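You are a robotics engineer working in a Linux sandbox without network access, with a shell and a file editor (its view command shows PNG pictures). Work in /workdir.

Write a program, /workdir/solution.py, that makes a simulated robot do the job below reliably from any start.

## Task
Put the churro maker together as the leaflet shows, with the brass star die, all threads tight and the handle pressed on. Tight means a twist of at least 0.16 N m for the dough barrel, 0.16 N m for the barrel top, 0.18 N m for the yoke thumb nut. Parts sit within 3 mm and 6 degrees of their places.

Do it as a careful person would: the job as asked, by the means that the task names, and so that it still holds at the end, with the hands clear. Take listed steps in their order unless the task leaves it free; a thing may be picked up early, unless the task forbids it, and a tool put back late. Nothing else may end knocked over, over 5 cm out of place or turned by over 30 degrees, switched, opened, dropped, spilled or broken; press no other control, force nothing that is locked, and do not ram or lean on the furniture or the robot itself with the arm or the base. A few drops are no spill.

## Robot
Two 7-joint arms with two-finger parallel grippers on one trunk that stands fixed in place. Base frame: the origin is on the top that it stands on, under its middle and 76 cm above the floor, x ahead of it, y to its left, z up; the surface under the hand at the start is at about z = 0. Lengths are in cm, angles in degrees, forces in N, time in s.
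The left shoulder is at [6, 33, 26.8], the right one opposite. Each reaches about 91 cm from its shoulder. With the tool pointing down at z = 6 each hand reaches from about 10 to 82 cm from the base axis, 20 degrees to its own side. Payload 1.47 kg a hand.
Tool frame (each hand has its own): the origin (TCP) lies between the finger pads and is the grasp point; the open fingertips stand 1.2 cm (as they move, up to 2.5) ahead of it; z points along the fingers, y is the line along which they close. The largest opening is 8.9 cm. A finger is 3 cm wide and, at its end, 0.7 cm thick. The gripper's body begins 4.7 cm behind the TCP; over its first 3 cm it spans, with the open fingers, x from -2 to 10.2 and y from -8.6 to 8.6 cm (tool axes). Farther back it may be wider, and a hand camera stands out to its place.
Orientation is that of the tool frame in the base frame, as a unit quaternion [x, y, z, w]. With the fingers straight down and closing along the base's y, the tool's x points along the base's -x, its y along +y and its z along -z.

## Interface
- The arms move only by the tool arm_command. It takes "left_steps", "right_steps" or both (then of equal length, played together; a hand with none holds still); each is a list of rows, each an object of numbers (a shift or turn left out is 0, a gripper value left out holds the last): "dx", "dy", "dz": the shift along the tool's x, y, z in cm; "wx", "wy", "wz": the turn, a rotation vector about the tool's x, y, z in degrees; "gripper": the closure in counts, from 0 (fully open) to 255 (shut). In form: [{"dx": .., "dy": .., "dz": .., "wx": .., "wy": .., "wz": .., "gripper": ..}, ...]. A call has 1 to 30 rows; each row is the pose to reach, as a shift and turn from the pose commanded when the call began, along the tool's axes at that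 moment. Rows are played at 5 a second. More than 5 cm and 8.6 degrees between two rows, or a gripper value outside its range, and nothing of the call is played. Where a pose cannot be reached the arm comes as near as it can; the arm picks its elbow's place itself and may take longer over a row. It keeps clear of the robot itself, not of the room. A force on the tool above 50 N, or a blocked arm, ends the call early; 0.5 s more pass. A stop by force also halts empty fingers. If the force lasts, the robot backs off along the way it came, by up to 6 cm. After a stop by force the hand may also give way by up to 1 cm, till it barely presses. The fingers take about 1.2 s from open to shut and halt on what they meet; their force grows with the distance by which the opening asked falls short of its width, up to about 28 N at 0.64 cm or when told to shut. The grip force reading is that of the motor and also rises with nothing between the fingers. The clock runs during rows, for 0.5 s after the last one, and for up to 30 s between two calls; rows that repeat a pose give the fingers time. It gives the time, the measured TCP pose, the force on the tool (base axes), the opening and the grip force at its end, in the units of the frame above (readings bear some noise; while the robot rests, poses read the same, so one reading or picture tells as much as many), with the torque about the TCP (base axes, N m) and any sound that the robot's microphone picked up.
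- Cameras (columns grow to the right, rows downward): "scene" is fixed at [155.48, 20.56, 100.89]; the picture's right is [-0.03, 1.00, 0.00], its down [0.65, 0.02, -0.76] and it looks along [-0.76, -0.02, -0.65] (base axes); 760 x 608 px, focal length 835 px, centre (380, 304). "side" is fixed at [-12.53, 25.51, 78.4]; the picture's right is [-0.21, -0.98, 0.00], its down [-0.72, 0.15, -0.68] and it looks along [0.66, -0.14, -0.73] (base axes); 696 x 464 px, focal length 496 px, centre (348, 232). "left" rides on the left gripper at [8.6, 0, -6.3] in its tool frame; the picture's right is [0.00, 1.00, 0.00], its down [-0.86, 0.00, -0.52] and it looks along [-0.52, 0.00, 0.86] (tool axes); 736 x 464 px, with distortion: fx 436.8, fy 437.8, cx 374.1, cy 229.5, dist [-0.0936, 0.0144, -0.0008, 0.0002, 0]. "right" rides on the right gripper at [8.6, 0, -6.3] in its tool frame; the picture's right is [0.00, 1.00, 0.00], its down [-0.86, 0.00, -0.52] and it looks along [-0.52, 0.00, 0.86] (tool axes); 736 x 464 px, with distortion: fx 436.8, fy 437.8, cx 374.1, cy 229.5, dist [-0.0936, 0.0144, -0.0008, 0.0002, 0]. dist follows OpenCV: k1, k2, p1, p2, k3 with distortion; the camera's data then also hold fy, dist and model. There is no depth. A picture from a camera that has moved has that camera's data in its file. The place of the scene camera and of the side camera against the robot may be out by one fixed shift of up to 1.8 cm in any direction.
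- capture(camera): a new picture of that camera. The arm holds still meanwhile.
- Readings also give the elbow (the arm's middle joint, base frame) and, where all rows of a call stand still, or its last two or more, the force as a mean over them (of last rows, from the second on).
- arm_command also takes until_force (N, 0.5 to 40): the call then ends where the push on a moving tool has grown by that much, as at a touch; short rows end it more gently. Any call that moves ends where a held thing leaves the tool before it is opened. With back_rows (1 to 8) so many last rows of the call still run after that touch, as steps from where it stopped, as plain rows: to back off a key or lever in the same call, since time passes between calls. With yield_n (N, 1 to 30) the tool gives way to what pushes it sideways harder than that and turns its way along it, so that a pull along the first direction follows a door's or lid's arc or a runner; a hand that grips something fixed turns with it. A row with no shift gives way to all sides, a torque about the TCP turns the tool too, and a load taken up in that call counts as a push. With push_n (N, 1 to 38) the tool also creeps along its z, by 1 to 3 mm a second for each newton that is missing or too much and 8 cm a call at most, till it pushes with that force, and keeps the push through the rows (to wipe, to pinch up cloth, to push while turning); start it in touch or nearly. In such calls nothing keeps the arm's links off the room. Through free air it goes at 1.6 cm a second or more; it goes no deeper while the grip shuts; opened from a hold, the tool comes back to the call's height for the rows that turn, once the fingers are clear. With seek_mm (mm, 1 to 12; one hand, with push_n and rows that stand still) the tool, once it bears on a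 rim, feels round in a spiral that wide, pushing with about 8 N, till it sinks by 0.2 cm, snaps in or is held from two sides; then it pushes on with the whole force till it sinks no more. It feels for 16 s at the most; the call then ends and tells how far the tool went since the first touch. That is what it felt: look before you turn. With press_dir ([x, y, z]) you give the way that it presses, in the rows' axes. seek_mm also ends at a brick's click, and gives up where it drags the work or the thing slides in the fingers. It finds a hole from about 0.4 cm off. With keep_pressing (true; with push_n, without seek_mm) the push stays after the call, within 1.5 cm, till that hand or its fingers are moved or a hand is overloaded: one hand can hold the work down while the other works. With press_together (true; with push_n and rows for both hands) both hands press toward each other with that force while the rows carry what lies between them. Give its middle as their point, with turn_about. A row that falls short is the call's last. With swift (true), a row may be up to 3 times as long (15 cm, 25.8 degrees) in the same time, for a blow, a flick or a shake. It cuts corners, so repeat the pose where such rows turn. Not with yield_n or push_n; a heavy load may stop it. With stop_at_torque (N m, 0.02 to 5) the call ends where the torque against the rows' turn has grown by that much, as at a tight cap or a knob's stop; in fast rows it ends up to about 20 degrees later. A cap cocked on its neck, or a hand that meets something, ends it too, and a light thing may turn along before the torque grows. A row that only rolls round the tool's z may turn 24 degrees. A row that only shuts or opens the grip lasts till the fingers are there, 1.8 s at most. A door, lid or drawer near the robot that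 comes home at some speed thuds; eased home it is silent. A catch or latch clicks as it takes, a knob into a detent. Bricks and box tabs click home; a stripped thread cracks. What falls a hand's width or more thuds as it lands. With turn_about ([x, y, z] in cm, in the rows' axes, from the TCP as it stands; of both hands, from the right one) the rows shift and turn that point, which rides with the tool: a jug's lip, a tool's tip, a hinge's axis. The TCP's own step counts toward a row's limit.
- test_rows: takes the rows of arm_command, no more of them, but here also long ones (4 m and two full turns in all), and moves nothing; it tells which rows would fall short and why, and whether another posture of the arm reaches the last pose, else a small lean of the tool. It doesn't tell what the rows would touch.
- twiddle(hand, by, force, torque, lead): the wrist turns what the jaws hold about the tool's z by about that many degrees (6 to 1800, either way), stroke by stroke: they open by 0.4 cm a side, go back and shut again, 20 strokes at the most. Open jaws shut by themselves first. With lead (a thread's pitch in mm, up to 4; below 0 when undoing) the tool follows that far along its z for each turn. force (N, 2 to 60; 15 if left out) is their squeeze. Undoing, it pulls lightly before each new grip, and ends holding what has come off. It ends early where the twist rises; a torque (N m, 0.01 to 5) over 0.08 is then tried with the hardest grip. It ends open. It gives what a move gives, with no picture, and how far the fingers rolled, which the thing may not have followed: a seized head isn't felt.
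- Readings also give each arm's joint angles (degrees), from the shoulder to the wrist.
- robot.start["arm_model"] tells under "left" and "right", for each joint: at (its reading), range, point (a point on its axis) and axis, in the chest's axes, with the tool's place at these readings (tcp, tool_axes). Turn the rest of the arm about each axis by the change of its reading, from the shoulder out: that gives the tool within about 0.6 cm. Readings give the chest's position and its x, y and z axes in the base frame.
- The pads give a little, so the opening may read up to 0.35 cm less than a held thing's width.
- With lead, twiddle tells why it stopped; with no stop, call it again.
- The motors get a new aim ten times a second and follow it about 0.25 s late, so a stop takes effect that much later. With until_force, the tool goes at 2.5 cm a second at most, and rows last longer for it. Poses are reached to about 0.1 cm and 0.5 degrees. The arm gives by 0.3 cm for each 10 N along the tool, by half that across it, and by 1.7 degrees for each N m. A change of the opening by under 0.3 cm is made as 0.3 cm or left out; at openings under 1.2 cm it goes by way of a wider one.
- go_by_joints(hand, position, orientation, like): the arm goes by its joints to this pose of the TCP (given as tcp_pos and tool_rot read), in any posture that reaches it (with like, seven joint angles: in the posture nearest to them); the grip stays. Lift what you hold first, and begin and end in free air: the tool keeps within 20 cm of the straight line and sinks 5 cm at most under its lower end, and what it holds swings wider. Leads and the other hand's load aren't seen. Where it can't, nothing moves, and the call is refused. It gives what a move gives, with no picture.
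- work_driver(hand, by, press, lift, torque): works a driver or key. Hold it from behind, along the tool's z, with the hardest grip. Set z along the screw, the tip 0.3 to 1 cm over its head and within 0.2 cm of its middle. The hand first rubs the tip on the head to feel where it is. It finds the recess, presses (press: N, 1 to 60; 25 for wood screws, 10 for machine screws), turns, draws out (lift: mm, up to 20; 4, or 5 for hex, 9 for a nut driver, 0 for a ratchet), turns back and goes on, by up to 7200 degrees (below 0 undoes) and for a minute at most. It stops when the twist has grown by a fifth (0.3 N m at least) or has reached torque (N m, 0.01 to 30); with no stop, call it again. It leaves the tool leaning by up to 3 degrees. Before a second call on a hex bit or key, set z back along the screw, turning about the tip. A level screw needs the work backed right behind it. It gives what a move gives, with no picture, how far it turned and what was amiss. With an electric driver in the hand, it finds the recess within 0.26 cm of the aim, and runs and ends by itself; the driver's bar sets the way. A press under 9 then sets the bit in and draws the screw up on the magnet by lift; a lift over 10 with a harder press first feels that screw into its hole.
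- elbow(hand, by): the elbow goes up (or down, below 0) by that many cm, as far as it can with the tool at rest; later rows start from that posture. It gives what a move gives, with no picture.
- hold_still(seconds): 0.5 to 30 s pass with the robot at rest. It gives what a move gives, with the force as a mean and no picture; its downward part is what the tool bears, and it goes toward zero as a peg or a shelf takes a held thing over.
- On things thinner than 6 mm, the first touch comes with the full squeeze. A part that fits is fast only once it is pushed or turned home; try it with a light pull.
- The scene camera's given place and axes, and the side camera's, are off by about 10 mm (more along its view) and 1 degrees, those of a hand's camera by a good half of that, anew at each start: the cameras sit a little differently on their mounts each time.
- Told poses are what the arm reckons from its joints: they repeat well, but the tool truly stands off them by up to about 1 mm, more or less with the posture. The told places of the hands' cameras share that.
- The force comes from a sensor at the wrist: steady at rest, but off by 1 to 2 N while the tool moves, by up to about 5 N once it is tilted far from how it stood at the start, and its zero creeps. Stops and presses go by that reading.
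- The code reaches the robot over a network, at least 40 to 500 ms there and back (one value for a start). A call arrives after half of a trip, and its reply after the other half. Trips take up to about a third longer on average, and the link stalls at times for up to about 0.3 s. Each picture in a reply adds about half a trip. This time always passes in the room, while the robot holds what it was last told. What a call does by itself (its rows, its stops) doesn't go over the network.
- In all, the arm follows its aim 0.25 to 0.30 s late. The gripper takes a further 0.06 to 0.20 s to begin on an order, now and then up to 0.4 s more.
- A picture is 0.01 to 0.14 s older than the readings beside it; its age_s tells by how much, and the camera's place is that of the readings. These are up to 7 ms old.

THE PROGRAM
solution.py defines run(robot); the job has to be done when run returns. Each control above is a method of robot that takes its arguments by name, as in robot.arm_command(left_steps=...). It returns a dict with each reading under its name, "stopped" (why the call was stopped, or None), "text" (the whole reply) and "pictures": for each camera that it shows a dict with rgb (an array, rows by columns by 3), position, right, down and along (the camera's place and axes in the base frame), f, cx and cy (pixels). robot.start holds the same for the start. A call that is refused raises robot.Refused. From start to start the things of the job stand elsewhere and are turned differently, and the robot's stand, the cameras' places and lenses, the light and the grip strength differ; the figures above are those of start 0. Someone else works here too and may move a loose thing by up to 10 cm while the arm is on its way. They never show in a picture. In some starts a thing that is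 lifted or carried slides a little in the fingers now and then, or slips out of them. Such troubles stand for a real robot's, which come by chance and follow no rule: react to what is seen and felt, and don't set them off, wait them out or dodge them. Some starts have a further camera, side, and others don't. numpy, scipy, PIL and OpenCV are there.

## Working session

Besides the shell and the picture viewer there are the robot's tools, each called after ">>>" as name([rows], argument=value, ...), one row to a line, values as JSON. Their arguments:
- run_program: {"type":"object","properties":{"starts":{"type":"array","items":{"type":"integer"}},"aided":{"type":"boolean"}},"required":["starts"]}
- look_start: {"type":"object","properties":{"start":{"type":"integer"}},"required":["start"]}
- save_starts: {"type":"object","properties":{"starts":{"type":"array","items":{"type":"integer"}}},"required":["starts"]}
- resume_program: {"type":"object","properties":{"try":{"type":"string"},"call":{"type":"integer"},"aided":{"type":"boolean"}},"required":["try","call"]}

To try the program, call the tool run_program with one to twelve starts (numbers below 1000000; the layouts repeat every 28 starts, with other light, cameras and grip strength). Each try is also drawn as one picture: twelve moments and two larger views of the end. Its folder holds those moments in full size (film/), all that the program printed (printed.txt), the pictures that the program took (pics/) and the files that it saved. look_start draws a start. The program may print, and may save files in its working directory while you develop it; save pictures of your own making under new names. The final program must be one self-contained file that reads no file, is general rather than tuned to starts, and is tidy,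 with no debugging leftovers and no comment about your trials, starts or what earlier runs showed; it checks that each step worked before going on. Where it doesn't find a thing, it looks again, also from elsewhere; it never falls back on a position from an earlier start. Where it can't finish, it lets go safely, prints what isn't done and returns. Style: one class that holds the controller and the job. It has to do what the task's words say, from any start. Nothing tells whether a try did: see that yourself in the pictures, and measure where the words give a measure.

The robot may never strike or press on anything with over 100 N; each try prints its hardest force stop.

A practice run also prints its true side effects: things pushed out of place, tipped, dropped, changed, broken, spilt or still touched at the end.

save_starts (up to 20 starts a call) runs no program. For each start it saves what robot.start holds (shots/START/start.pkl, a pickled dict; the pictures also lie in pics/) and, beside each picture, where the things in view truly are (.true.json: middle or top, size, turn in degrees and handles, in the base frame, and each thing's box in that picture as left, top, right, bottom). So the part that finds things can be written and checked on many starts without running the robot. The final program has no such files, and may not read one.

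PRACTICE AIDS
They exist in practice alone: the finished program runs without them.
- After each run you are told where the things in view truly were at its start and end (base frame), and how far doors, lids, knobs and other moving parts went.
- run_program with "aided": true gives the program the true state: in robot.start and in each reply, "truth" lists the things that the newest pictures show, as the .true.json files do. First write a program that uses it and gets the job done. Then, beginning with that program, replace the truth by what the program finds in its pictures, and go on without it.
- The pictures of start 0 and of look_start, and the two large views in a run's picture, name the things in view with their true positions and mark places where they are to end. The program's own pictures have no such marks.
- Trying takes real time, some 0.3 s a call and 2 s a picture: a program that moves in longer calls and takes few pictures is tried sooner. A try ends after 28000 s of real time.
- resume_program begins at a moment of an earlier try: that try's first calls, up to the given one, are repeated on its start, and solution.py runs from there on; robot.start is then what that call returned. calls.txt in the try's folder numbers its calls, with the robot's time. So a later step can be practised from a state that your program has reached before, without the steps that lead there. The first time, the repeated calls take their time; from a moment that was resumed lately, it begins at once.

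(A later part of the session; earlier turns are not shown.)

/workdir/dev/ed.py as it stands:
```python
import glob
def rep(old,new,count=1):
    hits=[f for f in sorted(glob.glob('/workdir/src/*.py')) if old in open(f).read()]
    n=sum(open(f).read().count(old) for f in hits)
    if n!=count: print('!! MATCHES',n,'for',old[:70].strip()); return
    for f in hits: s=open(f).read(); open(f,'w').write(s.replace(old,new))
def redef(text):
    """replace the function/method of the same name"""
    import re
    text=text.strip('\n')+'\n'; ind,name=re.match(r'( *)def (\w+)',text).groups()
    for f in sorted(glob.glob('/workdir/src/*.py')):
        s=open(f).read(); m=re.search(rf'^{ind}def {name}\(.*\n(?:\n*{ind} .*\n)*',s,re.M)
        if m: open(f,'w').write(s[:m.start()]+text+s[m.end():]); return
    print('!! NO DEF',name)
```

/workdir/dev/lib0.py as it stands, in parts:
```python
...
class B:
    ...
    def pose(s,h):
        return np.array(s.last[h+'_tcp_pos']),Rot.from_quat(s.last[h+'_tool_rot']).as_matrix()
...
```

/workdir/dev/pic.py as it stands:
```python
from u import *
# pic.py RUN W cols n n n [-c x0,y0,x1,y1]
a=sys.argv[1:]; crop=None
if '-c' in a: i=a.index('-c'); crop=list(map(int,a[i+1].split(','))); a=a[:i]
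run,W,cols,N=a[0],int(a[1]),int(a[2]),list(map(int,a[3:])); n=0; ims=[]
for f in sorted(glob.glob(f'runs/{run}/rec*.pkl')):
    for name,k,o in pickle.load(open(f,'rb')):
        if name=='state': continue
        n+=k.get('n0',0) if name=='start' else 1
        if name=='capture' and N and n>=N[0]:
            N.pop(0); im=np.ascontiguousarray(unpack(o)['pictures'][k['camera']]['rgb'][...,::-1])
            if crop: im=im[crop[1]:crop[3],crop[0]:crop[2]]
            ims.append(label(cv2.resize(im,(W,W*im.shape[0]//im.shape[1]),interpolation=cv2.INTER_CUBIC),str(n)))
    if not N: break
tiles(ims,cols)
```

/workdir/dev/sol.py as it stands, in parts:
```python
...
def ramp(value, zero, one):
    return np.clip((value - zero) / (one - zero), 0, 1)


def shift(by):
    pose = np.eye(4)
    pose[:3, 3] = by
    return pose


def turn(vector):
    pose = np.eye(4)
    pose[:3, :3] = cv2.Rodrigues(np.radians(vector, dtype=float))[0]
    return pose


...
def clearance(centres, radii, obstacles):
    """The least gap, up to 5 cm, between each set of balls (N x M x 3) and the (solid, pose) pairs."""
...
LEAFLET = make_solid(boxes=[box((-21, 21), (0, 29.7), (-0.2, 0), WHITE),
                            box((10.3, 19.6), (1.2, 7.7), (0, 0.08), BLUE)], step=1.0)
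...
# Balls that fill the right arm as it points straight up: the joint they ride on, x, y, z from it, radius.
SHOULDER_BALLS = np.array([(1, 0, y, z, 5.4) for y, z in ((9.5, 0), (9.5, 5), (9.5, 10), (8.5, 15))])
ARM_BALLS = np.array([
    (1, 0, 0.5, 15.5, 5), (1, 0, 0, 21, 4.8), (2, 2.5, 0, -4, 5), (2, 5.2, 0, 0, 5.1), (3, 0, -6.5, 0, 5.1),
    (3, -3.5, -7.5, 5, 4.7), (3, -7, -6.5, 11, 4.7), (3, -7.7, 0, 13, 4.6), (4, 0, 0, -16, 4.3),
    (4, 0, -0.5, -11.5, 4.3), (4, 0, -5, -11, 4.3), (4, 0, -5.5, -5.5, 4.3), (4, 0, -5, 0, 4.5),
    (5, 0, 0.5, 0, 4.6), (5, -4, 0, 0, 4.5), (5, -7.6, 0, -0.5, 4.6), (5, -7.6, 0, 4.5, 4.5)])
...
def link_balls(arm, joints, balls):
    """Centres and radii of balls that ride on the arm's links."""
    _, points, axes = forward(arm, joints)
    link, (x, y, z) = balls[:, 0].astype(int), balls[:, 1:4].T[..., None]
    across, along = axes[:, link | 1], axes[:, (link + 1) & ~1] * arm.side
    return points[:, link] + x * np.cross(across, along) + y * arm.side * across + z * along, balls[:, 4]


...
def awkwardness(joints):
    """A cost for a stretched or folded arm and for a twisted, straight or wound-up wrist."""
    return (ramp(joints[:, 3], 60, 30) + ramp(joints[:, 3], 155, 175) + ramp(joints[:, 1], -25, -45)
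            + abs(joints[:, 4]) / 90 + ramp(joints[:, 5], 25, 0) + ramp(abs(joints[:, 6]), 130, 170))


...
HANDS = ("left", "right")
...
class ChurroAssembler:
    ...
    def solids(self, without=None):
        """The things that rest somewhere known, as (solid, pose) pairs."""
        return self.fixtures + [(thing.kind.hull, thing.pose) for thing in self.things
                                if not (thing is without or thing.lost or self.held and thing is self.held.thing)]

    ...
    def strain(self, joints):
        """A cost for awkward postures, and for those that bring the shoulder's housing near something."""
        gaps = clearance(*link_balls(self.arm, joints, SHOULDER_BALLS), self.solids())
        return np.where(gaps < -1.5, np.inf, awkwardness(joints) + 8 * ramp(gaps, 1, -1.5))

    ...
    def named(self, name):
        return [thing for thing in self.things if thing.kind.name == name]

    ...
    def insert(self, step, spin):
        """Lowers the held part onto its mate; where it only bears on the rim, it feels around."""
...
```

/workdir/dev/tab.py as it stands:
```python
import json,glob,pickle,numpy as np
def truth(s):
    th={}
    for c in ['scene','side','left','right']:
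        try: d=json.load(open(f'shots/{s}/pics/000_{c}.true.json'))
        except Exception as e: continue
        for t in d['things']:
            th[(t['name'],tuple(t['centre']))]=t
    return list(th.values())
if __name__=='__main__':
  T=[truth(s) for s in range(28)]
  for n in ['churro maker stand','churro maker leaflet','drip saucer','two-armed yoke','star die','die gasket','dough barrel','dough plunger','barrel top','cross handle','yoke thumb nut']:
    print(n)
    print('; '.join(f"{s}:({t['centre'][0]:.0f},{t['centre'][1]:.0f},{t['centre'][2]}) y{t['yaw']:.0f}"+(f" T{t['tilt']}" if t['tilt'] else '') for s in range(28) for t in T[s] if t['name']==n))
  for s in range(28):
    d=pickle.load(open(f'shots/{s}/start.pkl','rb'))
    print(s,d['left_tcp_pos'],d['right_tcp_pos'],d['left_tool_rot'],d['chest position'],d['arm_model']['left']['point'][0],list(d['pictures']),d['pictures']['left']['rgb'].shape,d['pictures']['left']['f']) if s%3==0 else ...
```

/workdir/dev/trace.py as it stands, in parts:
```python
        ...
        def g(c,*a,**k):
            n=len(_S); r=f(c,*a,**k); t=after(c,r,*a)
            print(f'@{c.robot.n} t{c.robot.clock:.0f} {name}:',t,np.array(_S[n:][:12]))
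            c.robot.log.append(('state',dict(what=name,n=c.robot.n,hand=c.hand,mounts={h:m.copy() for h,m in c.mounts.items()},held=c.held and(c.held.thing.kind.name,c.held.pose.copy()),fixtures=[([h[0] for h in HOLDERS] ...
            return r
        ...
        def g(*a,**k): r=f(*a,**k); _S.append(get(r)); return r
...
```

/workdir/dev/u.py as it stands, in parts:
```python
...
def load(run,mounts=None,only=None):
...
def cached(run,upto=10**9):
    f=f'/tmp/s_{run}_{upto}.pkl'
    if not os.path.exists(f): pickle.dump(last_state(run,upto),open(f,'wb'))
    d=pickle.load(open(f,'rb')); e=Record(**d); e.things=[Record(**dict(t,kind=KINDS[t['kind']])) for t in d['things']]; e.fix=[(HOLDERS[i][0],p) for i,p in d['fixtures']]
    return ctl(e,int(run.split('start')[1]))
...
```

View /workdir/runs/022_start166/film.png

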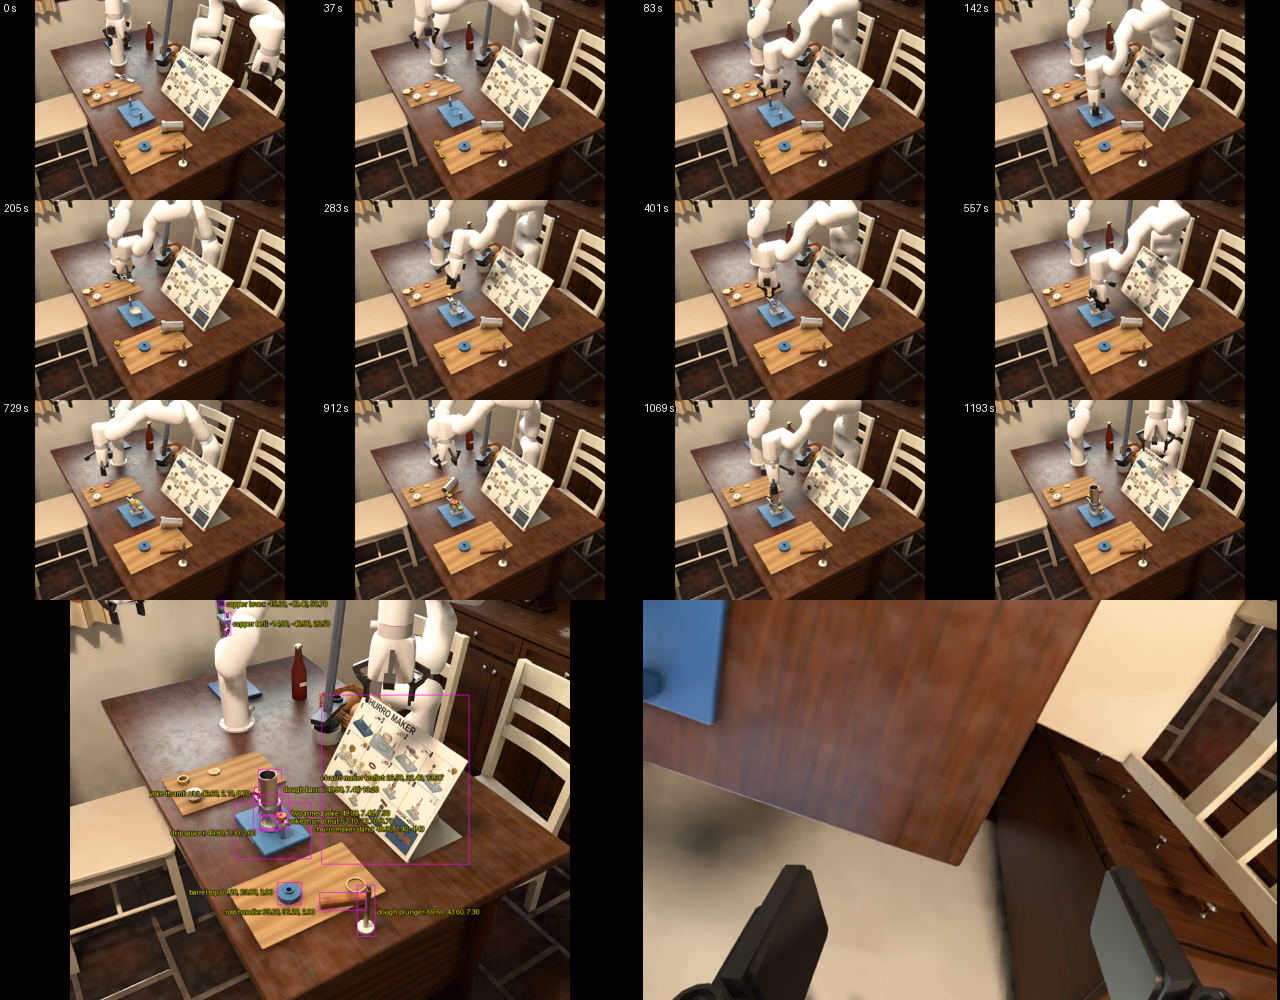

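```bash
cd /workdir; cat > /tmp/a.py <<'E'
import sys,re; sys.path.insert(0,'/workdir/dev')
from u import *
for run in ['022_start156','022_start166','022_start152','022_start162','022_start165','019_start100','019_start110','019_start106','019_start96','019_start109']:
    c=cached(run,70); L=c.named('leaflet')[0]
    R=[]
    for x in open(f'runs/{run}/log.txt'):
        m=re.match(r' *#(\d+) \S+ (.) t\d+ p\[[^\]]*\] q\[([^\]]*)\](.*)',x)
        if m: R.append((int(m[1]),m[2],np.array(m[3].split(','),float),m[4]))
    print(run, L.pose[:3,3])
    for h in HANDS:
        r=[x for x in R if x[1]==h[0]]
        J=np.array([x[2] for x in r]); g=clearance(*link_balls(c.arms[h],J,SHOULDER_BALLS),[(LEAFLET,L.pose)])
        seen=set()
        for i in np.argsort(g):
            key=tuple((J[i,:2]//4).astype(int))
            if g[i]>1.2 or len(seen)>4: break
            if key in seen: continue
            seen.add(key); print('  ',h,r[i][0],J[i,:4],round(g[i],2),r[i][3][:110])
E
python3 /tmp/a.py; grep -E "^ *#(18[6-9]|19[0-9]|20[0-9]) " runs/022_start156/log.txt | grep -v capture| cut -c1-200 | head -8
```

```text
022_start156 [38.54 26.94  0.62]
   left 381 [-16.  46.  58.  93.] -0.71  F[0.0,-0.5,0.1] Tz0.0 w3.67/0.0 
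   left 375 [-14.  43.  53.  94.] -0.47  F[-2.6,-3.0,0.2] Tz0.03 w2.61/25.8 
   left 342 [-9. 44.  1. 71.] -0.41  F[0.5,-0.3,-0.1] Tz0.0 w8.89/0.1 
   left 300 [-4. 47. 59. 93.] -0.38  F[0.2,-0.5,-0.1] Tz0.01 w3.71/0.0 
   left 340 [-7. 44. -1. 71.] -0.32  F[0.2,-0.1,0.0] Tz0.0 w8.89/0.1 
022_start166 [34.61 27.49  0.63]
   left 269 [-20.  22.  46. 116.] -0.79  F[0.0,0.4,0.1] Tz0.0 w3.79/0.1 
   left 281 [-16.  21.  42. 116.] -0.37  F[0.7,0.3,0.2] Tz0.01 w2.6/26.7 
   left 1 [-11. -18. -33. 110.] 0.2  F[0.2,0.0,0.3] Tz0.0 w8.88/0.1 
   left 305 [ -7.  13.  32. 113.] 0.7  F[0.4,0.3,0.1] Tz-0.01 w8.88/0.0 
   left 303 [ -6.  18.  31. 116.] 0.83  F[-0.2,0.6,0.1] Tz-0.01 w3.77/0.0 
022_start152 [29.45  3.56  0.62]
022_start162 [27.55  4.95  0.62]
022_start165 [31.71 15.96  0.62]
019_start100 [38.8  26.62  0.6 ]
   left 4 [-36. -32.   1. 118.] -1.5  F[0.2,0.5,0.2] Tz0.01 w8.89/0.1 
   left 595 [ 3. 60.  0. 66.] -0.39  F[0.3,0.8,-0.4] Tz-0.03 w2.35/0.0 
   left 371 [-17.  46.  58.  94.] -0.27  F[0.2,-0.3,0.3] Tz0.01 w3.81/0.0 
   left 362 [-16.  46.  58.  94.] -0.25  F[-0.1,-0.5,0.2] Tz0.03 w2.55/26.7 
   left 597 [ 3. 58.  0. 67.] -0.23  F[0.4,0.6,-1.6] Tz-0.04 w1.21/27.9 
019_start110 [35.19 27.2   0.64]
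   left 647 [-36. -32.   1. 118.] -1.22  F[0.4,-0.1,0.1] Tz0.0 w8.88/0.0 
   left 268 [-20.  23.  46. 116.] 0.12  F[0.4,0.2,0.1] Tz-0.01 w3.72/0.1 
   left 276 [-15.  21.  41. 115.] 0.66  F[-0.2,0.8,0.0] Tz-0.03 w2.56/26.0 
   left 499 [-10.  38.   0.  60.] 0.85  F[0.2,-0.4,-0.4] Tz-0.01 w8.88/0.0 
   left 294 [-13.  15.  40. 112.] 0.9  F[-0.2,0.0,-0.1] Tz-0.01 w3.72/0.1 
019_start106 [27.59  4.91  0.61]
   left 635 [-10.  74.  12.  38.] -2.15  F[-0.1,-0.5,-0.1] Tz-0.01 w8.88/0.0 
   left 639 [-4. 70. 10. 54.] -1.51  F[0.4,-0.6,0.2] Tz-0.02 w2.18/25.6 
   left 640 [-4. 67. 10. 56.] -1.0  F[0.0,-0.5,-0.6] Tz-0.02 w2.18/25.2 
   left 672 [-35. -32.   0. 118.] -0.49  F[0.3,0.1,-0.1] Tz0.01 w8.88/0.0 
   left 617 [ 2. 62.  3. 48.] 0.02  F[-0.3,2.7,-1.4] Tz0.18 w8.88/0.1 stopped (left hand): the arm was
019_start96 [29.32  3.3   0.61]
019_start109 [31.93 15.86  0.62]
   left 880 [-37. -32.   1. 118.] 0.96  F[0.1,0.2,-0.7] Tz0.0 w8.88/0.2 
   left 278 [-36. -32.   0. 118.] 1.08  F[-0.5,-0.1,-0.1] Tz0.0 w8.88/0.0 
  #186 go_ l t365 p[78.45,12.29,8.7] q[18,48,-2,80,-17,23,30] F[0.2,-0.4,0.0] Tz0.04 w8.89/0.1 
  #188 arm l t367 p[78.93,12.15,7.87] q[18,50,-2,78,-17,23,30] F[0.0,-1.0,0.1] Tz0.07 w3.67/0.0 
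  #189 arm l t370 p[81.26,12.04,5.08] q[18,58,-2,70,-16,24,30] F[0.0,-0.5,0.1] Tz0.05 w3.71/0.1 stopped in row 13 (left hand): t
  #190 arm l t372 p[81.31,12.02,5.38] q[18,58,-2,70,-16,24,30] F[0.0,-0.9,-0.1] Tz0.09 w5.89/0.2 
  #191 arm l t374 p[78.34,12.22,8.37] q[19,49,-2,80,-17,23,31] F[-0.1,-0.7,-0.1] Tz0.06 w5.89/0.1 
  #192 arm l t378 p[78.37,12.2,8.4] q[19,49,-2,80,-17,23,31] F[-0.1,-0.5,-0.1] Tz0.05 w8.89/0.0 
  #193 go_ l t380 p[76.34,13.55,10.38] q[15,42,0,90,0,18,115] F[0.0,-1.1,-0.1] Tz0.08 w8.89/0.0 
  #195 go_ l t384 p[76.38,13.62,10.37] q[14,42,1,90,-2,18,1] F[0.0,-0.8,0.0] Tz0.06 w8.89/0.1 
```

```bash
cd /workdir; grep -E "^ *#(2[6-9][0-9]|30[0-6]) " runs/022_start166/log.txt | grep -v capture| sed -E 's/ F\[.*w/ w/; s/ p\[[^]]*\]//' | cut -c1-70 | paste - - | head -24; cat dev/m.py; sed -n 1,200p dev/mock.py
```

```text
  #260 go_ l t529 q[24,10,-1,110,0,60,115] w8.88/0.0 	  #262 go_ l t533 q[27,11,-4,113,1,56,157] w8.88/0.1 
  #264 arm l t535 q[27,12,-4,114,1,54,156] w3.77/0.1 	  #265 arm l t539 q[24,16,0,116,0,48,157] w3.77/0.1 
  #266 arm l t541 q[24,16,0,116,0,48,157] w2.56/25.9 	  #267 arm l t545 q[-18,22,44,116,-20,50,-144] w2.56/25.9 
  #268 arm l t546 q[-20,22,46,116,-21,50,-156] w2.56/25.7 	  #269 arm l t548 q[-20,22,46,116,-21,50,-156] w3.79/0.1 
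  #270 arm l t551 q[24,16,0,116,0,48,143] w3.79/0.0 	  #271 arm l t553 q[24,16,0,116,0,48,143] w2.56/24.9 
  #272 arm l t557 q[-18,22,45,116,-20,50,-158] w2.56/25.0 	  #273 arm l t558 q[-18,22,45,116,-20,50,-158] w3.77/0.0 
  #274 arm l t562 q[25,16,-2,116,1,48,143] w3.77/0.1 	  #275 arm l t564 q[25,16,-2,116,1,48,143] w2.56/25.3 
  #276 arm l t569 q[-19,23,46,116,-21,50,-157] w2.52/24.3 	  #277 arm l t570 q[-19,23,46,116,-21,50,-157] w3.77/0.1 
  #278 arm l t574 q[24,16,-1,116,0,48,143] w3.77/0.1 	  #279 arm l t575 q[26,16,-3,116,1,48,157] w3.77/0.1 
  #280 arm l t577 q[26,16,-3,116,1,48,157] w2.6/26.0 	  #281 arm l t581 q[-16,21,42,116,-18,50,-145] w2.6/26.7 
  #282 arm l t582 q[-18,22,44,116,-20,50,-156] w2.6/26.6 	  #283 arm l t584 q[-18,22,44,116,-20,50,-156] w3.72/0.1 
  #284 arm l t587 q[25,16,-2,116,0,48,143] w3.72/0.0 	  #285 arm l t589 q[25,16,-2,116,0,48,143] w2.6/28.8 
  #286 arm l t593 q[-18,22,44,116,-20,49,-158] w2.6/28.1 	  #287 arm l t594 q[-18,22,44,116,-20,49,-158] w3.72/0.0 
  #288 arm l t598 q[25,16,-2,117,1,47,143] w3.72/0.1 	  #289 arm l t600 q[25,16,-2,117,1,47,143] w2.6/28.0 
  #290 arm l t604 q[-17,22,43,116,-19,50,-158] w2.6/27.6 	  #291 arm l t605 q[-17,22,43,116,-19,49,-158] w3.72/0.1 
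  #292 arm l t609 q[26,16,-2,117,1,47,143] w3.72/0.1 	  #293 arm l t610 q[27,16,-4,117,1,48,156] w3.72/0.1 
  #294 arm l t612 q[27,16,-4,117,1,48,156] w2.52/26.3 	  #295 arm l t614 q[12,16,12,117,-4,47,25] w2.39/24.2 
  #296 arm l t620 q[-4,18,29,116,-12,48,-78] w 26 (left hand): t	  #297 arm l t621 q[-5,18,29,116,-12,48,-80] w2.39/23.8 
  #298 arm l t622 q[-5,18,30,116,-12,48,-82] w2.39/23.6 	  #299 arm l t623 q[-5,18,30,116,-12,48,-84] w2.39/23.8 
  #300 arm l t625 q[-5,18,30,116,-12,48,-86] w2.39/23.5 	  #301 arm l t626 q[-6,18,30,116,-12,48,-87] w2.39/23.3 
  #302 arm l t627 q[-6,18,31,116,-12,48,-88] w3.77/0.0 	  #303 arm l t628 q[-6,18,31,116,-12,48,-88] w3.77/0.0 
  #304 arm l t630 q[-7,13,32,113,-8,56,-90] w3.77/0.1 	  #305 arm l t632 q[-7,13,32,113,-8,56,-90] w8.88/0.0 
  #306 go_ l t634 q[23,10,0,111,0,60,-115] w8.88/0.0 	
from mock import *
import traceback
C=pickle.load(open('dev/cal.pkl','rb'))
def things_of(s):
    f=f'dev/th{s}.pkl'
    if not os.path.exists(f):
        V,T,M=load(f'009_start{s}',C[s][0]); S=V[0]; V=[v for v in V if v.hand=='left']
        c=ChurroAssembler(Mock(s%28)); c.robot.capture=lambda camera:dict(pictures=unpack(records(f'009_start{s}')[5][2])['pictures']); c.robot.start['pictures'].pop('side',0)
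        def circle(p,a):
            for v in V: v.mount=c.mounts['left']
            return V[:3] if a>25 else V[-3:]
        c.circle=circle; c.scout=lambda p,m:V[3:-3] if m==3 else []
        t0=time.time(); c.survey(); print(s,'survey',round(time.time()-t0),'holders',len(c.fixtures)-3,[round(10*norm(near_truth(T,t.kind.name,t.pose)[1])) for t in c.things])
        pickle.dump(([(t.kind.name,t.pose) for t in c.things],c.fixtures),open(f,'wb'))
    return pickle.load(open(f,'rb'))
L={s:things_of(s) for s in map(int,sys.argv[1:])}
sol.best_fit=lambda so,g,v,scr=(),**k:(.6,g[0][0]); sol.refine=lambda so,p,*a,**k:p; sol.search=lambda *a,**k:[]; sol.agreement=lambda *a,**k:(1,1,1)
class M2(Mock):
    def reply(s,*a):
        o=Mock.reply(s,*a)
        for h in HANDS:
            o[h+'_opening']=max(o[h+'_opening'],s.width); o[h+'_torque']=[0,0,.3*(s.w[h]<s.width)]
        return o
    def arm_command(s,**k):
        o=Mock.arm_command(s,**k)
        if 'stop_at_torque' in k and (k.get('left_steps') or k['right_steps'])[0]['wz']<5: o['stopped']='torque'
        return o
class A(ChurroAssembler):
    def calibrate(c): c.mounts[c.hand]=np.eye(4)
    def calibrate_closely(c,v): pass
    def survey(c): pass
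    def put_down(c,p): t=c.held.thing; super().put_down(p); t.pose=p
    def press_on(c,t,s): c.sounds.append('snap'); super().press_on(t,s)
    def do_step(c,st,t): c.robot.width=BANDS[st.name][0].width; super().do_step(st,t)
    def pick(c,t,st,r):
        c.robot.width=r.grip.width; out.append(f'{st.name[-6:]}:{r.hand[0]}{r.cost:.1f} {180-tilt_of(r.grasp):.0f}/{180-tilt_of(t.pose@r.grasp):.0f}{"" if r.goal.is_seat else "*"}'); super().pick(t,st,r)
sol.print=lambda t:'in place' in t or out.append(t[:90])
for s in L:
    out=[]; r=M2(s%28); r.width=0; c=A(r); c.unseen_height=0.; c.mounts['left']=np.eye(4); t0=time.time()
    for n,p in L[s][0]: c.add_thing(n,p)
    c.stand=c.things[0]; c.fixtures=L[s][1]
    for c.hand in HANDS[::-1]: c.park()
    c.run(); print(s,f'sim{r.clock:.0f} cpu{time.time()-t0:.0f}',' | '.join(out[:18]))
from u import *
class Mock:
    class Refused(Exception): pass
    def __init__(s,n):
        s.start=start(n); s.start['truth']=truth(n); s.arms={h:make_arm(s.start['arm_model'][h],np.array([0,0,26.8])) for h in HANDS}
        s.q={h:np.array(s.start[h+'_joint angles']) for h in HANDS}; s.w={h:8.88 for h in HANDS}; s.T={h:forward(s.arms[h],s.q[h][None])[0][0] for h in HANDS}; s.clock=0
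    def reply(s,stopped=None,text=''):
        o=dict(stopped=stopped,text=text,clock=s.clock,pictures={})
        for h in HANDS:
            o.update({h+'_tcp_pos':s.T[h][:3,3].round(2).tolist(),h+'_tool_rot':Rotation.from_matrix(s.T[h][:3,:3]).as_quat().tolist(),h+'_joint angles':s.q[h].round(1).tolist(),h+'_opening':round(s.w[h],2),h+'_finger_force':0,h+'_contact_force':[0,0,0],h+'_torque':[0,0,0]})
        return o
    def go_by_joints(s,hand,position,orientation,like):
        s.clock+=1+(abs(np.array(like)-s.q[hand])).max()/50; s.q[hand]=np.array(like); s.T[hand]=forward(s.arms[hand],s.q[hand][None])[0][0]; return s.reply()
    def hold_still(s,seconds): return s.reply()
    def arm_command(s,left_steps=None,right_steps=None,**k):
        h,rows=('left',left_steps) if left_steps else('right',right_steps); r=rows[-1]; s.clock+=.8+.2*len(rows); assert len(rows)<=30
        s.T[h]=s.T[h]@shift([r.get(a,0) for a in('dx','dy','dz')])@turn(np.array([r.get(a,0) for a in('wx','wy','wz')]))
        q,ok=solve(s.arms[h],s.T[h][None]); s.q[h]=q[0]
        if not ok[0] and abs(q[0,6])<166: print('   mock: rows out of reach',s.T[h][:3,3])
        for r in rows:
            if 'gripper' in r: s.w[h]=8.9*(1-r['gripper']/255)
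        return s.reply()
    def capture(s,camera):
        p=dict(s.start['pictures'][camera])
        if camera in HANDS: E=s.T[camera]@CAMERA; p.update(right=E[:3,0],down=E[:3,1],along=E[:3,2],position=E[:3,3])
        return dict(pictures={camera:p},text='')
```

```bash
cd /workdir; cat > /tmp/a.py <<'E'
import sys,re; sys.path.insert(0,'/workdir/dev')
from u import *
D={}
for d in sorted(glob.glob('runs/0*')):
    run=d.split('/')[1]; s=int(run.split('start')[1])
    if s%28 not in (16,26,22,25,12) or int(run[:3])<16 or not glob.glob(d+'/rec*'): continue
    n=0; Q=[]; P=[]
    for f in sorted(glob.glob(d+'/rec*.pkl')):
        for name,k,o in pickle.load(open(f,'rb')):
            if name=='state': continue
            n+=name!='start'
            if isinstance(o,str): continue
            if 'left_joint angles' in o: Q.append((n,o['left_joint angles'],'blocked' in (o.get('stopped') or '')))
            for t in o.get('truth') or []:
                if 'leaflet' in t['name'] and (not P or P[-1][2:]!=(tuple(t['centre']),t['yaw'])): P.append((last if P else 0,n,tuple(t['centre']),t['yaw']))
                if 'leaflet' in t['name'] and o['pictures']: last=n
    D[run]=(Q,P); print(run,s%28,P[:6],[q[:2] for q in Q if q[2]])
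pickle.dump(D,open('/tmp/leaf.pkl','wb'))
E
python3 /tmp/a.py
```

```text
016_start68 12 [(0, 0, (20.1, 5.5, 13.3), 78.0)] []
016_start72 16 [(0, 0, (31.5, 33.4, 13.3), 45.0), (0, 4, (32.0, 32.9, 13.3), 47.0), (118, 158, (32.8, 32.7, 13.3), 49.0), (480, 495, (32.8, 32.6, 13.3), 49.0)] []
019_start100 16 [(0, 0, (31.5, 33.4, 13.3), 45.0), (0, 4, (32.0, 32.9, 13.3), 47.0), (201, 242, (32.4, 32.4, 13.3), 48.0), (584, 599, (32.5, 32.3, 13.3), 49.0)] []
019_start106 22 [(0, 0, (18.2, 7.0, 13.3), 78.0), (591, 642, (21.2, 8.9, 13.3), 69.0)] [(599, [3.5, 56.6, 3.6, 53.3, 25.5, 82.2, 3.0]), (608, [3.7, 56.2, 4.6, 54.0, 22.7, 81.3, -103.7]), (617, [2.5, 61.8, 3.4, 47.8, 27.7, 83.9, -5.6]), (626, [0.9, 59.1, 4.1, 52.1, 30.2, 83.4, -16.9])]
019_start109 25 [(0, 0, (22.1, 17.1, 13.3), 81.0)] []
019_start110 26 [(0, 0, (26.5, 32.4, 13.3), 58.0), (0, 4, (27.0, 32.1, 13.3), 59.0), (222, 236, (27.1, 32.1, 13.3), 59.0)] []
019_start96 12 [(0, 0, (20.1, 5.5, 13.3), 78.0)] []
022_start152 12 [(0, 0, (20.1, 5.5, 13.3), 78.0)] []
022_start156 16 [(0, 0, (31.5, 33.4, 13.3), 45.0), (178, 248, (32.0, 32.7, 13.3), 47.0), (250, 255, (32.4, 32.7, 13.3), 48.0), (612, 627, (32.5, 32.6, 13.3), 48.0)] [(189, [17.6, 58.3, -1.9, 69.5, -16.2, 23.5, 29.5]), (217, [19.7, 59.6, -2.4, 64.6, -26.1, 32.2, -127.8])]
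022_start162 22 [(0, 0, (18.2, 7.0, 13.3), 78.0), (147, 165, (18.3, 7.0, 13.3), 77.0)] []
022_start165 25 [(0, 0, (22.1, 17.1, 13.3), 81.0)] []
022_start166 26 [(0, 0, (26.5, 32.4, 13.3), 58.0)] []
```

```bash
cd /workdir; cat > /tmp/a.py <<'E'
import sys,re; sys.path.insert(0,'/workdir/dev')
from u import *
from scipy.optimize import minimize
D=pickle.load(open('/tmp/leaf.pkl','rb')); arm=cached('022_start166',70).arms['left']
def lp(c,yaw): return shift([c[0],c[1],0.5])@turn(yaw*Z)@shift([0,-7.43-2.1-.09,0])
S=[]
for run,(Q,P) in D.items():
    N=np.array([q[0] for q in Q]); J=np.array([q[1] for q in Q])
    N=np.repeat(N[1:],4); J=np.linspace(J[:-1],J[1:],5)[1:].transpose(1,0,2).reshape(-1,7)
    for i,(a,b,c,yaw) in enumerate(P):
        L=lp(c,yaw); e=P[i+1][0] if i+1<len(P) else 9999
        for kind,m in (('touch',(N>a)&(N<=b)),('free',(N>b)&(N<=e))):
            if m.any():
                g=clearance(*link_balls(arm,J[m],SHOULDER_BALLS),[(LEAFLET,L)]); g2=clearance(*link_balls(arm,J[m],ARM_BALLS),[(LEAFLET,L)])
                if g.min()<2 or kind=='touch': S.append((run,kind,a,b,L,J[m][g<g.min()+1.5],g2.min()))
def balls(p): return np.array([(1,0,y,z,r) for y,z,r in zip(p[:4],(0,5,10,15),p[4:])])
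def G(p): return np.array([clearance(*link_balls(arm,s[5],balls(p)),[(LEAFLET,s[4])]).min() for s in S])
p0=np.array([9.5,9.5,9.5,8.5,5.4,5.4,5.4,5.4]); t=np.array([s[1]=='touch' for s in S])
f=lambda p:np.r_[np.where(t,G(p),np.minimum(G(p),0)),.15*(p-p0),.2*np.diff(p[:4]-p0[:4]),.4*np.diff(p[4:])]
p=least_squares(f,p0,loss='soft_l1',f_scale=.3).x; print(p)
for s,a,b in zip(S,G(p0),G(p)):
    g=clearance(*link_balls(arm,s[5],balls(p)),[(LEAFLET,s[4])])
    print(s[0][4:],s[1:4],round(a,2),round(b,2),s[5][g.argmin(),:3].round(),round(s[6],1))
E
python3 /tmp/a.py
```

```text
[9.5 9.5 9.5 8.5 5.4 5.4 5.4 5.4]
start72 ('touch', 0, 4) 5.0 5.0 [ 54. -22. -29.] 5.0
start72 ('touch', 118, 158) 5.0 5.0 [32. 24.  2.] 5.0
start72 ('touch', 480, 495) 5.0 5.0 [32. 23.  2.] 5.0
start100 ('touch', 0, 4) 5.0 5.0 [  4. -21. -40.] 5.0
start100 ('touch', 201, 242) 5.0 5.0 [-35. -32.   0.] 5.0
start100 ('touch', 584, 599) 5.0 5.0 [32. 22.  2.] 5.0
start106 ('touch', 591, 642) 5.0 5.0 [42. 28.  4.] 5.0
start110 ('touch', 0, 4) 5.0 5.0 [ 68. -39. -38.] 5.0
start110 ('touch', 222, 236) 5.0 5.0 [37.  9.  0.] 5.0
start156 ('touch', 178, 248) 5.0 5.0 [34. 23. -0.] 5.0
start156 ('touch', 250, 255) 5.0 5.0 [32. 51. -4.] 5.0
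start156 ('touch', 612, 627) 5.0 5.0 [32. 23.  3.] 5.0
start162 ('touch', 147, 165) 5.0 5.0 [49. 41. -1.] 5.0
```

```bash
cd /workdir; sed -i 's/@shift(\[0,-7.43-2.1-.09,0\])/@shift([0,-7.43-2.1-.09,0])@turn(60*X)/' /tmp/a.py; python3 /tmp/a.py
```

```text
[7.86 7.82 6.92 4.48 5.98 6.29 6.77 6.47]
start68 ('free', 0, 0) 1.73 2.36 [-36. -32.   0.] 5.0
start72 ('touch', 0, 4) -0.95 0.05 [-34. -32.  -0.] 5.0
start72 ('free', 0, 4) 0.21 0.91 [-17. -18.   0.] 5.0
start72 ('touch', 118, 158) 0.61 -0.07 [10. 62.  4.] 3.6
start72 ('free', 118, 158) 1.16 1.41 [-6. 50. -2.] 5.0
start72 ('touch', 480, 495) 0.68 0.08 [ 5. 61. -3.] 4.1
start72 ('free', 480, 495) 0.45 1.46 [-36. -32.   1.] 5.0
start100 ('touch', 0, 4) -1.0 0.01 [-36. -32.   1.] 5.0
start100 ('free', 0, 4) -0.99 0.03 [-35. -32.   0.] 5.0
start100 ('touch', 201, 242) -0.02 -0.17 [20. 62. -3.] 3.1
start100 ('free', 201, 242) 0.84 1.08 [-16.  46.  58.] 5.0
start100 ('touch', 584, 599) 0.7 0.11 [ 3. 60. -0.] 4.3
start100 ('free', 584, 599) 0.45 1.45 [-36. -32.   0.] 5.0
start106 ('free', 0, 0) -0.29 0.31 [-34. -32.  -0.] 3.0
start106 ('touch', 591, 642) -0.73 -1.03 [-10.  74.  12.] 2.3
start109 ('free', 0, 0) 0.83 1.42 [-37. -32.   1.] 3.4
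start110 ('touch', 0, 4) -0.94 -0.04 [-34. -32.  -0.] 5.0
start110 ('free', 0, 4) 0.52 1.18 [-18. -22.   0.] 5.0
start110 ('touch', 222, 236) 1.12 0.08 [14. 57. -2.] 4.1
start110 ('free', 222, 236) -0.99 -0.06 [-36. -32.   1.] 4.7
start96 ('free', 0, 0) 1.73 2.36 [-36. -32.   0.] 2.1
start156 ('free', 0, 0) 1.31 1.21 [11. 37.  4.] 5.0
start156 ('touch', 178, 248) 0.83 -0.22 [17. 59. -2.] 3.4
start156 ('touch', 250, 255) 2.79 0.57 [39. 65. -6.] 2.2
start156 ('free', 250, 255) 0.7 0.92 [-16.  46.  58.] 4.6
start156 ('touch', 612, 627) 0.69 -0.01 [ 8. 60. -6.] 4.1
start162 ('touch', 147, 165) 2.1 0.68 [15. 57. 56.] 4.0
start166 ('free', 0, 0) -0.51 0.19 [-20.  22.  46.] 4.5
```

```bash
cd /workdir
cat > /tmp/e.py <<'E'
import sys; sys.path.insert(0,'/workdir/dev')
from ed import *
rep("SHOULDER_BALLS = np.array([(1, 0, y, z, 5.4) for y, z in ((9.5, 0), (9.5, 5), (9.5, 10), (8.5, 15))])",
"SHOULDER_BALLS = np.array([\n    (1, 0, 7.9, 0, 6), (1, 0, 7.8, 5, 6.3), (1, 0, 6.9, 10, 6.8), (1, 0, 4.5, 15, 6.6), (1, 0, 2, 19, 6)])")
rep("np.where(gaps < -1.5, np.inf, awkwardness(joints) + 8 * ramp(gaps, 1, -1.5))","np.where(gaps < -0.5, np.inf, awkwardness(joints) + 6 * ramp(gaps, 0.7, -0.5))")
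E
python3 /tmp/e.py; cat > /tmp/a.py <<'E'
import sys,re; sys.path.insert(0,'/workdir/dev')
from u import *
np.set_printoptions(precision=1)
for run in ['022_start156','022_start166','022_start162']:
    c=cached(run,70); c.hand='left'; print(run, np.arange(-40,61,10))
    for j2 in (-30,0,30,45,55,65):
        J=np.zeros((11,7)); J[:,0]=np.arange(-40,61,10); J[:,1]=j2
        print(j2, clearance(*link_balls(c.arm,J,SHOULDER_BALLS),c.solids()))
E
python3 /tmp/a.py
```

```text
022_start156 [-40 -30 -20 -10   0  10  20  30  40  50  60]
-30 [-3.2 -3.  -2.5 -1.6 -0.4  0.9  2.3  2.3  2.3  2.3  2.3]
0 [-3.2 -3.  -2.5 -1.6 -0.4  0.9  2.3  2.3  2.3  2.3  2.3]
30 [-3.2 -3.  -2.5 -1.6 -0.4  0.4  1.4  2.3  2.3  2.3  2.3]
45 [-3.2 -3.  -2.5 -1.6 -1.3 -0.8  0.1  1.1  2.   2.3  2.3]
55 [-3.2 -3.  -2.5 -2.3 -2.1 -1.7 -1.1 -0.6  0.4  1.6  2.3]
65 [-3.2 -3.  -3.1 -3.1 -2.9 -2.9 -2.8 -2.3 -1.2 -0.4  0.9]
022_start166 [-40 -30 -20 -10   0  10  20  30  40  50  60]
-30 [-3.3 -2.8 -2.  -1.1 -0.   1.2  2.3  2.3  2.3  2.3  2.3]
0 [-3.3 -2.8 -2.  -1.1 -0.   1.2  2.3  2.3  2.3  2.3  2.3]
30 [-3.3 -2.8 -2.  -1.1 -0.   0.7  1.6  2.3  2.3  2.3  2.3]
45 [-3.3 -2.8 -2.  -1.4 -1.1 -0.5  0.3  1.3  2.   2.3  2.3]
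55 [-3.3 -2.8 -2.4 -2.2 -1.9 -1.3 -0.8 -0.3  0.3  1.1  2.1]
65 [-3.3 -3.2 -3.2 -3.  -3.  -2.9 -2.6 -2.1 -1.4 -0.8 -0.3]
022_start162 [-40 -30 -20 -10   0  10  20  30  40  50  60]
-30 [-2.2 -1.2 -0.2  1.1  2.3  2.3  2.3  2.3  2.3  2.3  2.3]
0 [-2.2 -1.2 -0.2  1.1  2.3  2.3  2.3  2.3  2.3  2.3  2.3]
30 [-2.2 -1.2 -0.2  0.7  1.5  2.3  2.3  2.3  2.3  2.3  2.3]
45 [-2.2 -1.5 -1.2 -0.6  0.2  1.2  1.9  2.3  2.3  2.3  2.3]
55 [-2.5 -2.3 -2.  -1.4 -0.9 -0.4  0.2  1.   2.   2.3  2.3]
65 [-3.3 -3.1 -3.1 -3.  -2.6 -2.1 -1.5 -0.8 -0.4  0.6  1.6]
```

```bash
cd /workdir; grep -E "^ *[#@](40[4-9]|41[0-4]) " runs/022_start145/log.txt | grep -v capture| cut -c1-230; python3 dev/pic.py 022_start145 640 2 403 406 414 416; grep -h "slipped\|left the tool" -B0 runs/0{16,19,20,22}*/log.txt | grep -v Trying | sed -E 's/ q\[[^]]*\]//; s/ F\[.*w/ w/; s/\(left hand\)//' | cut -c1-110
```

```text
@404 t761 inspect: =0.76 barrel at[58.2  17.65  5.53] tilt0.0 err[-0.1   0.05  0.03] ttilt0 [0.61 0.76 0.76 0.8 ]
@404 t761 plan: left cost0.06 lean0/0 g[ 0.    0.   11.01] seat []
  #405 go_ l t766 p[58.22,17.64,16.51] q[16,18,1,105,0,58,77] F[0.2,0.0,0.3] Tz-0.02 w8.88/0.1 
  #407 arm l t767 p[58.19,17.64,15.56] q[15,18,1,106,0,55,76] F[0.1,0.0,0.2] Tz-0.01 w5.88/0.1 
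  #408 arm l t771 p[58.2,17.65,11.03] q[16,22,1,109,-1,49,77] F[0.0,0.0,0.2] Tz-0.03 w5.88/0.1 
@408 t771 reach_for: barrel at[58.21 17.65  5.53] tilt0.0 err[-0.09  0.05  0.03] ttilt0 [0.69]
  #409 arm l t772 p[58.21,17.64,11.05] q[16,22,1,109,-1,49,77] F[0.4,0.0,0.6] Tz-0.03 w4.68/26.3 
  #410 arm l t774 p[58.18,17.69,13.52] q[16,20,1,108,-1,53,77] F[0.0,0.1,-1.4] Tz-0.02 w4.68/26.9 
  #411 go_ l t776 p[58.08,17.6,23.59] q[16,14,1,98,0,68,77] F[0.3,0.2,0.1] Tz-0.03 w3.68/0.0 stopped (left hand): the held th heard: thud, thud, thud
  #412 arm l t777 p[58.09,17.6,23.59] q[16,14,1,98,0,68,77] F[0.2,0.1,0.2] Tz-0.05 w5.88/0.1  heard: thud
@412 t777 recover:  []
  #413 arm l t779 p[58.09,17.59,23.59] q[16,14,1,98,0,68,77] F[0.2,0.0,0.1] Tz-0.03 w8.88/0.1 
  #414 go_ l t780 p[58.06,17.64,21.95] q[19,14,-3,101,1,65,115] F[-0.1,-0.1,0.0] Tz-0.03 w8.88/0.1 
--
--
--
--
--
--
--
--
--
--
--
--
--
--
--
--
--
--
--
--
--
--
--
--
--
--
--
--
--
```

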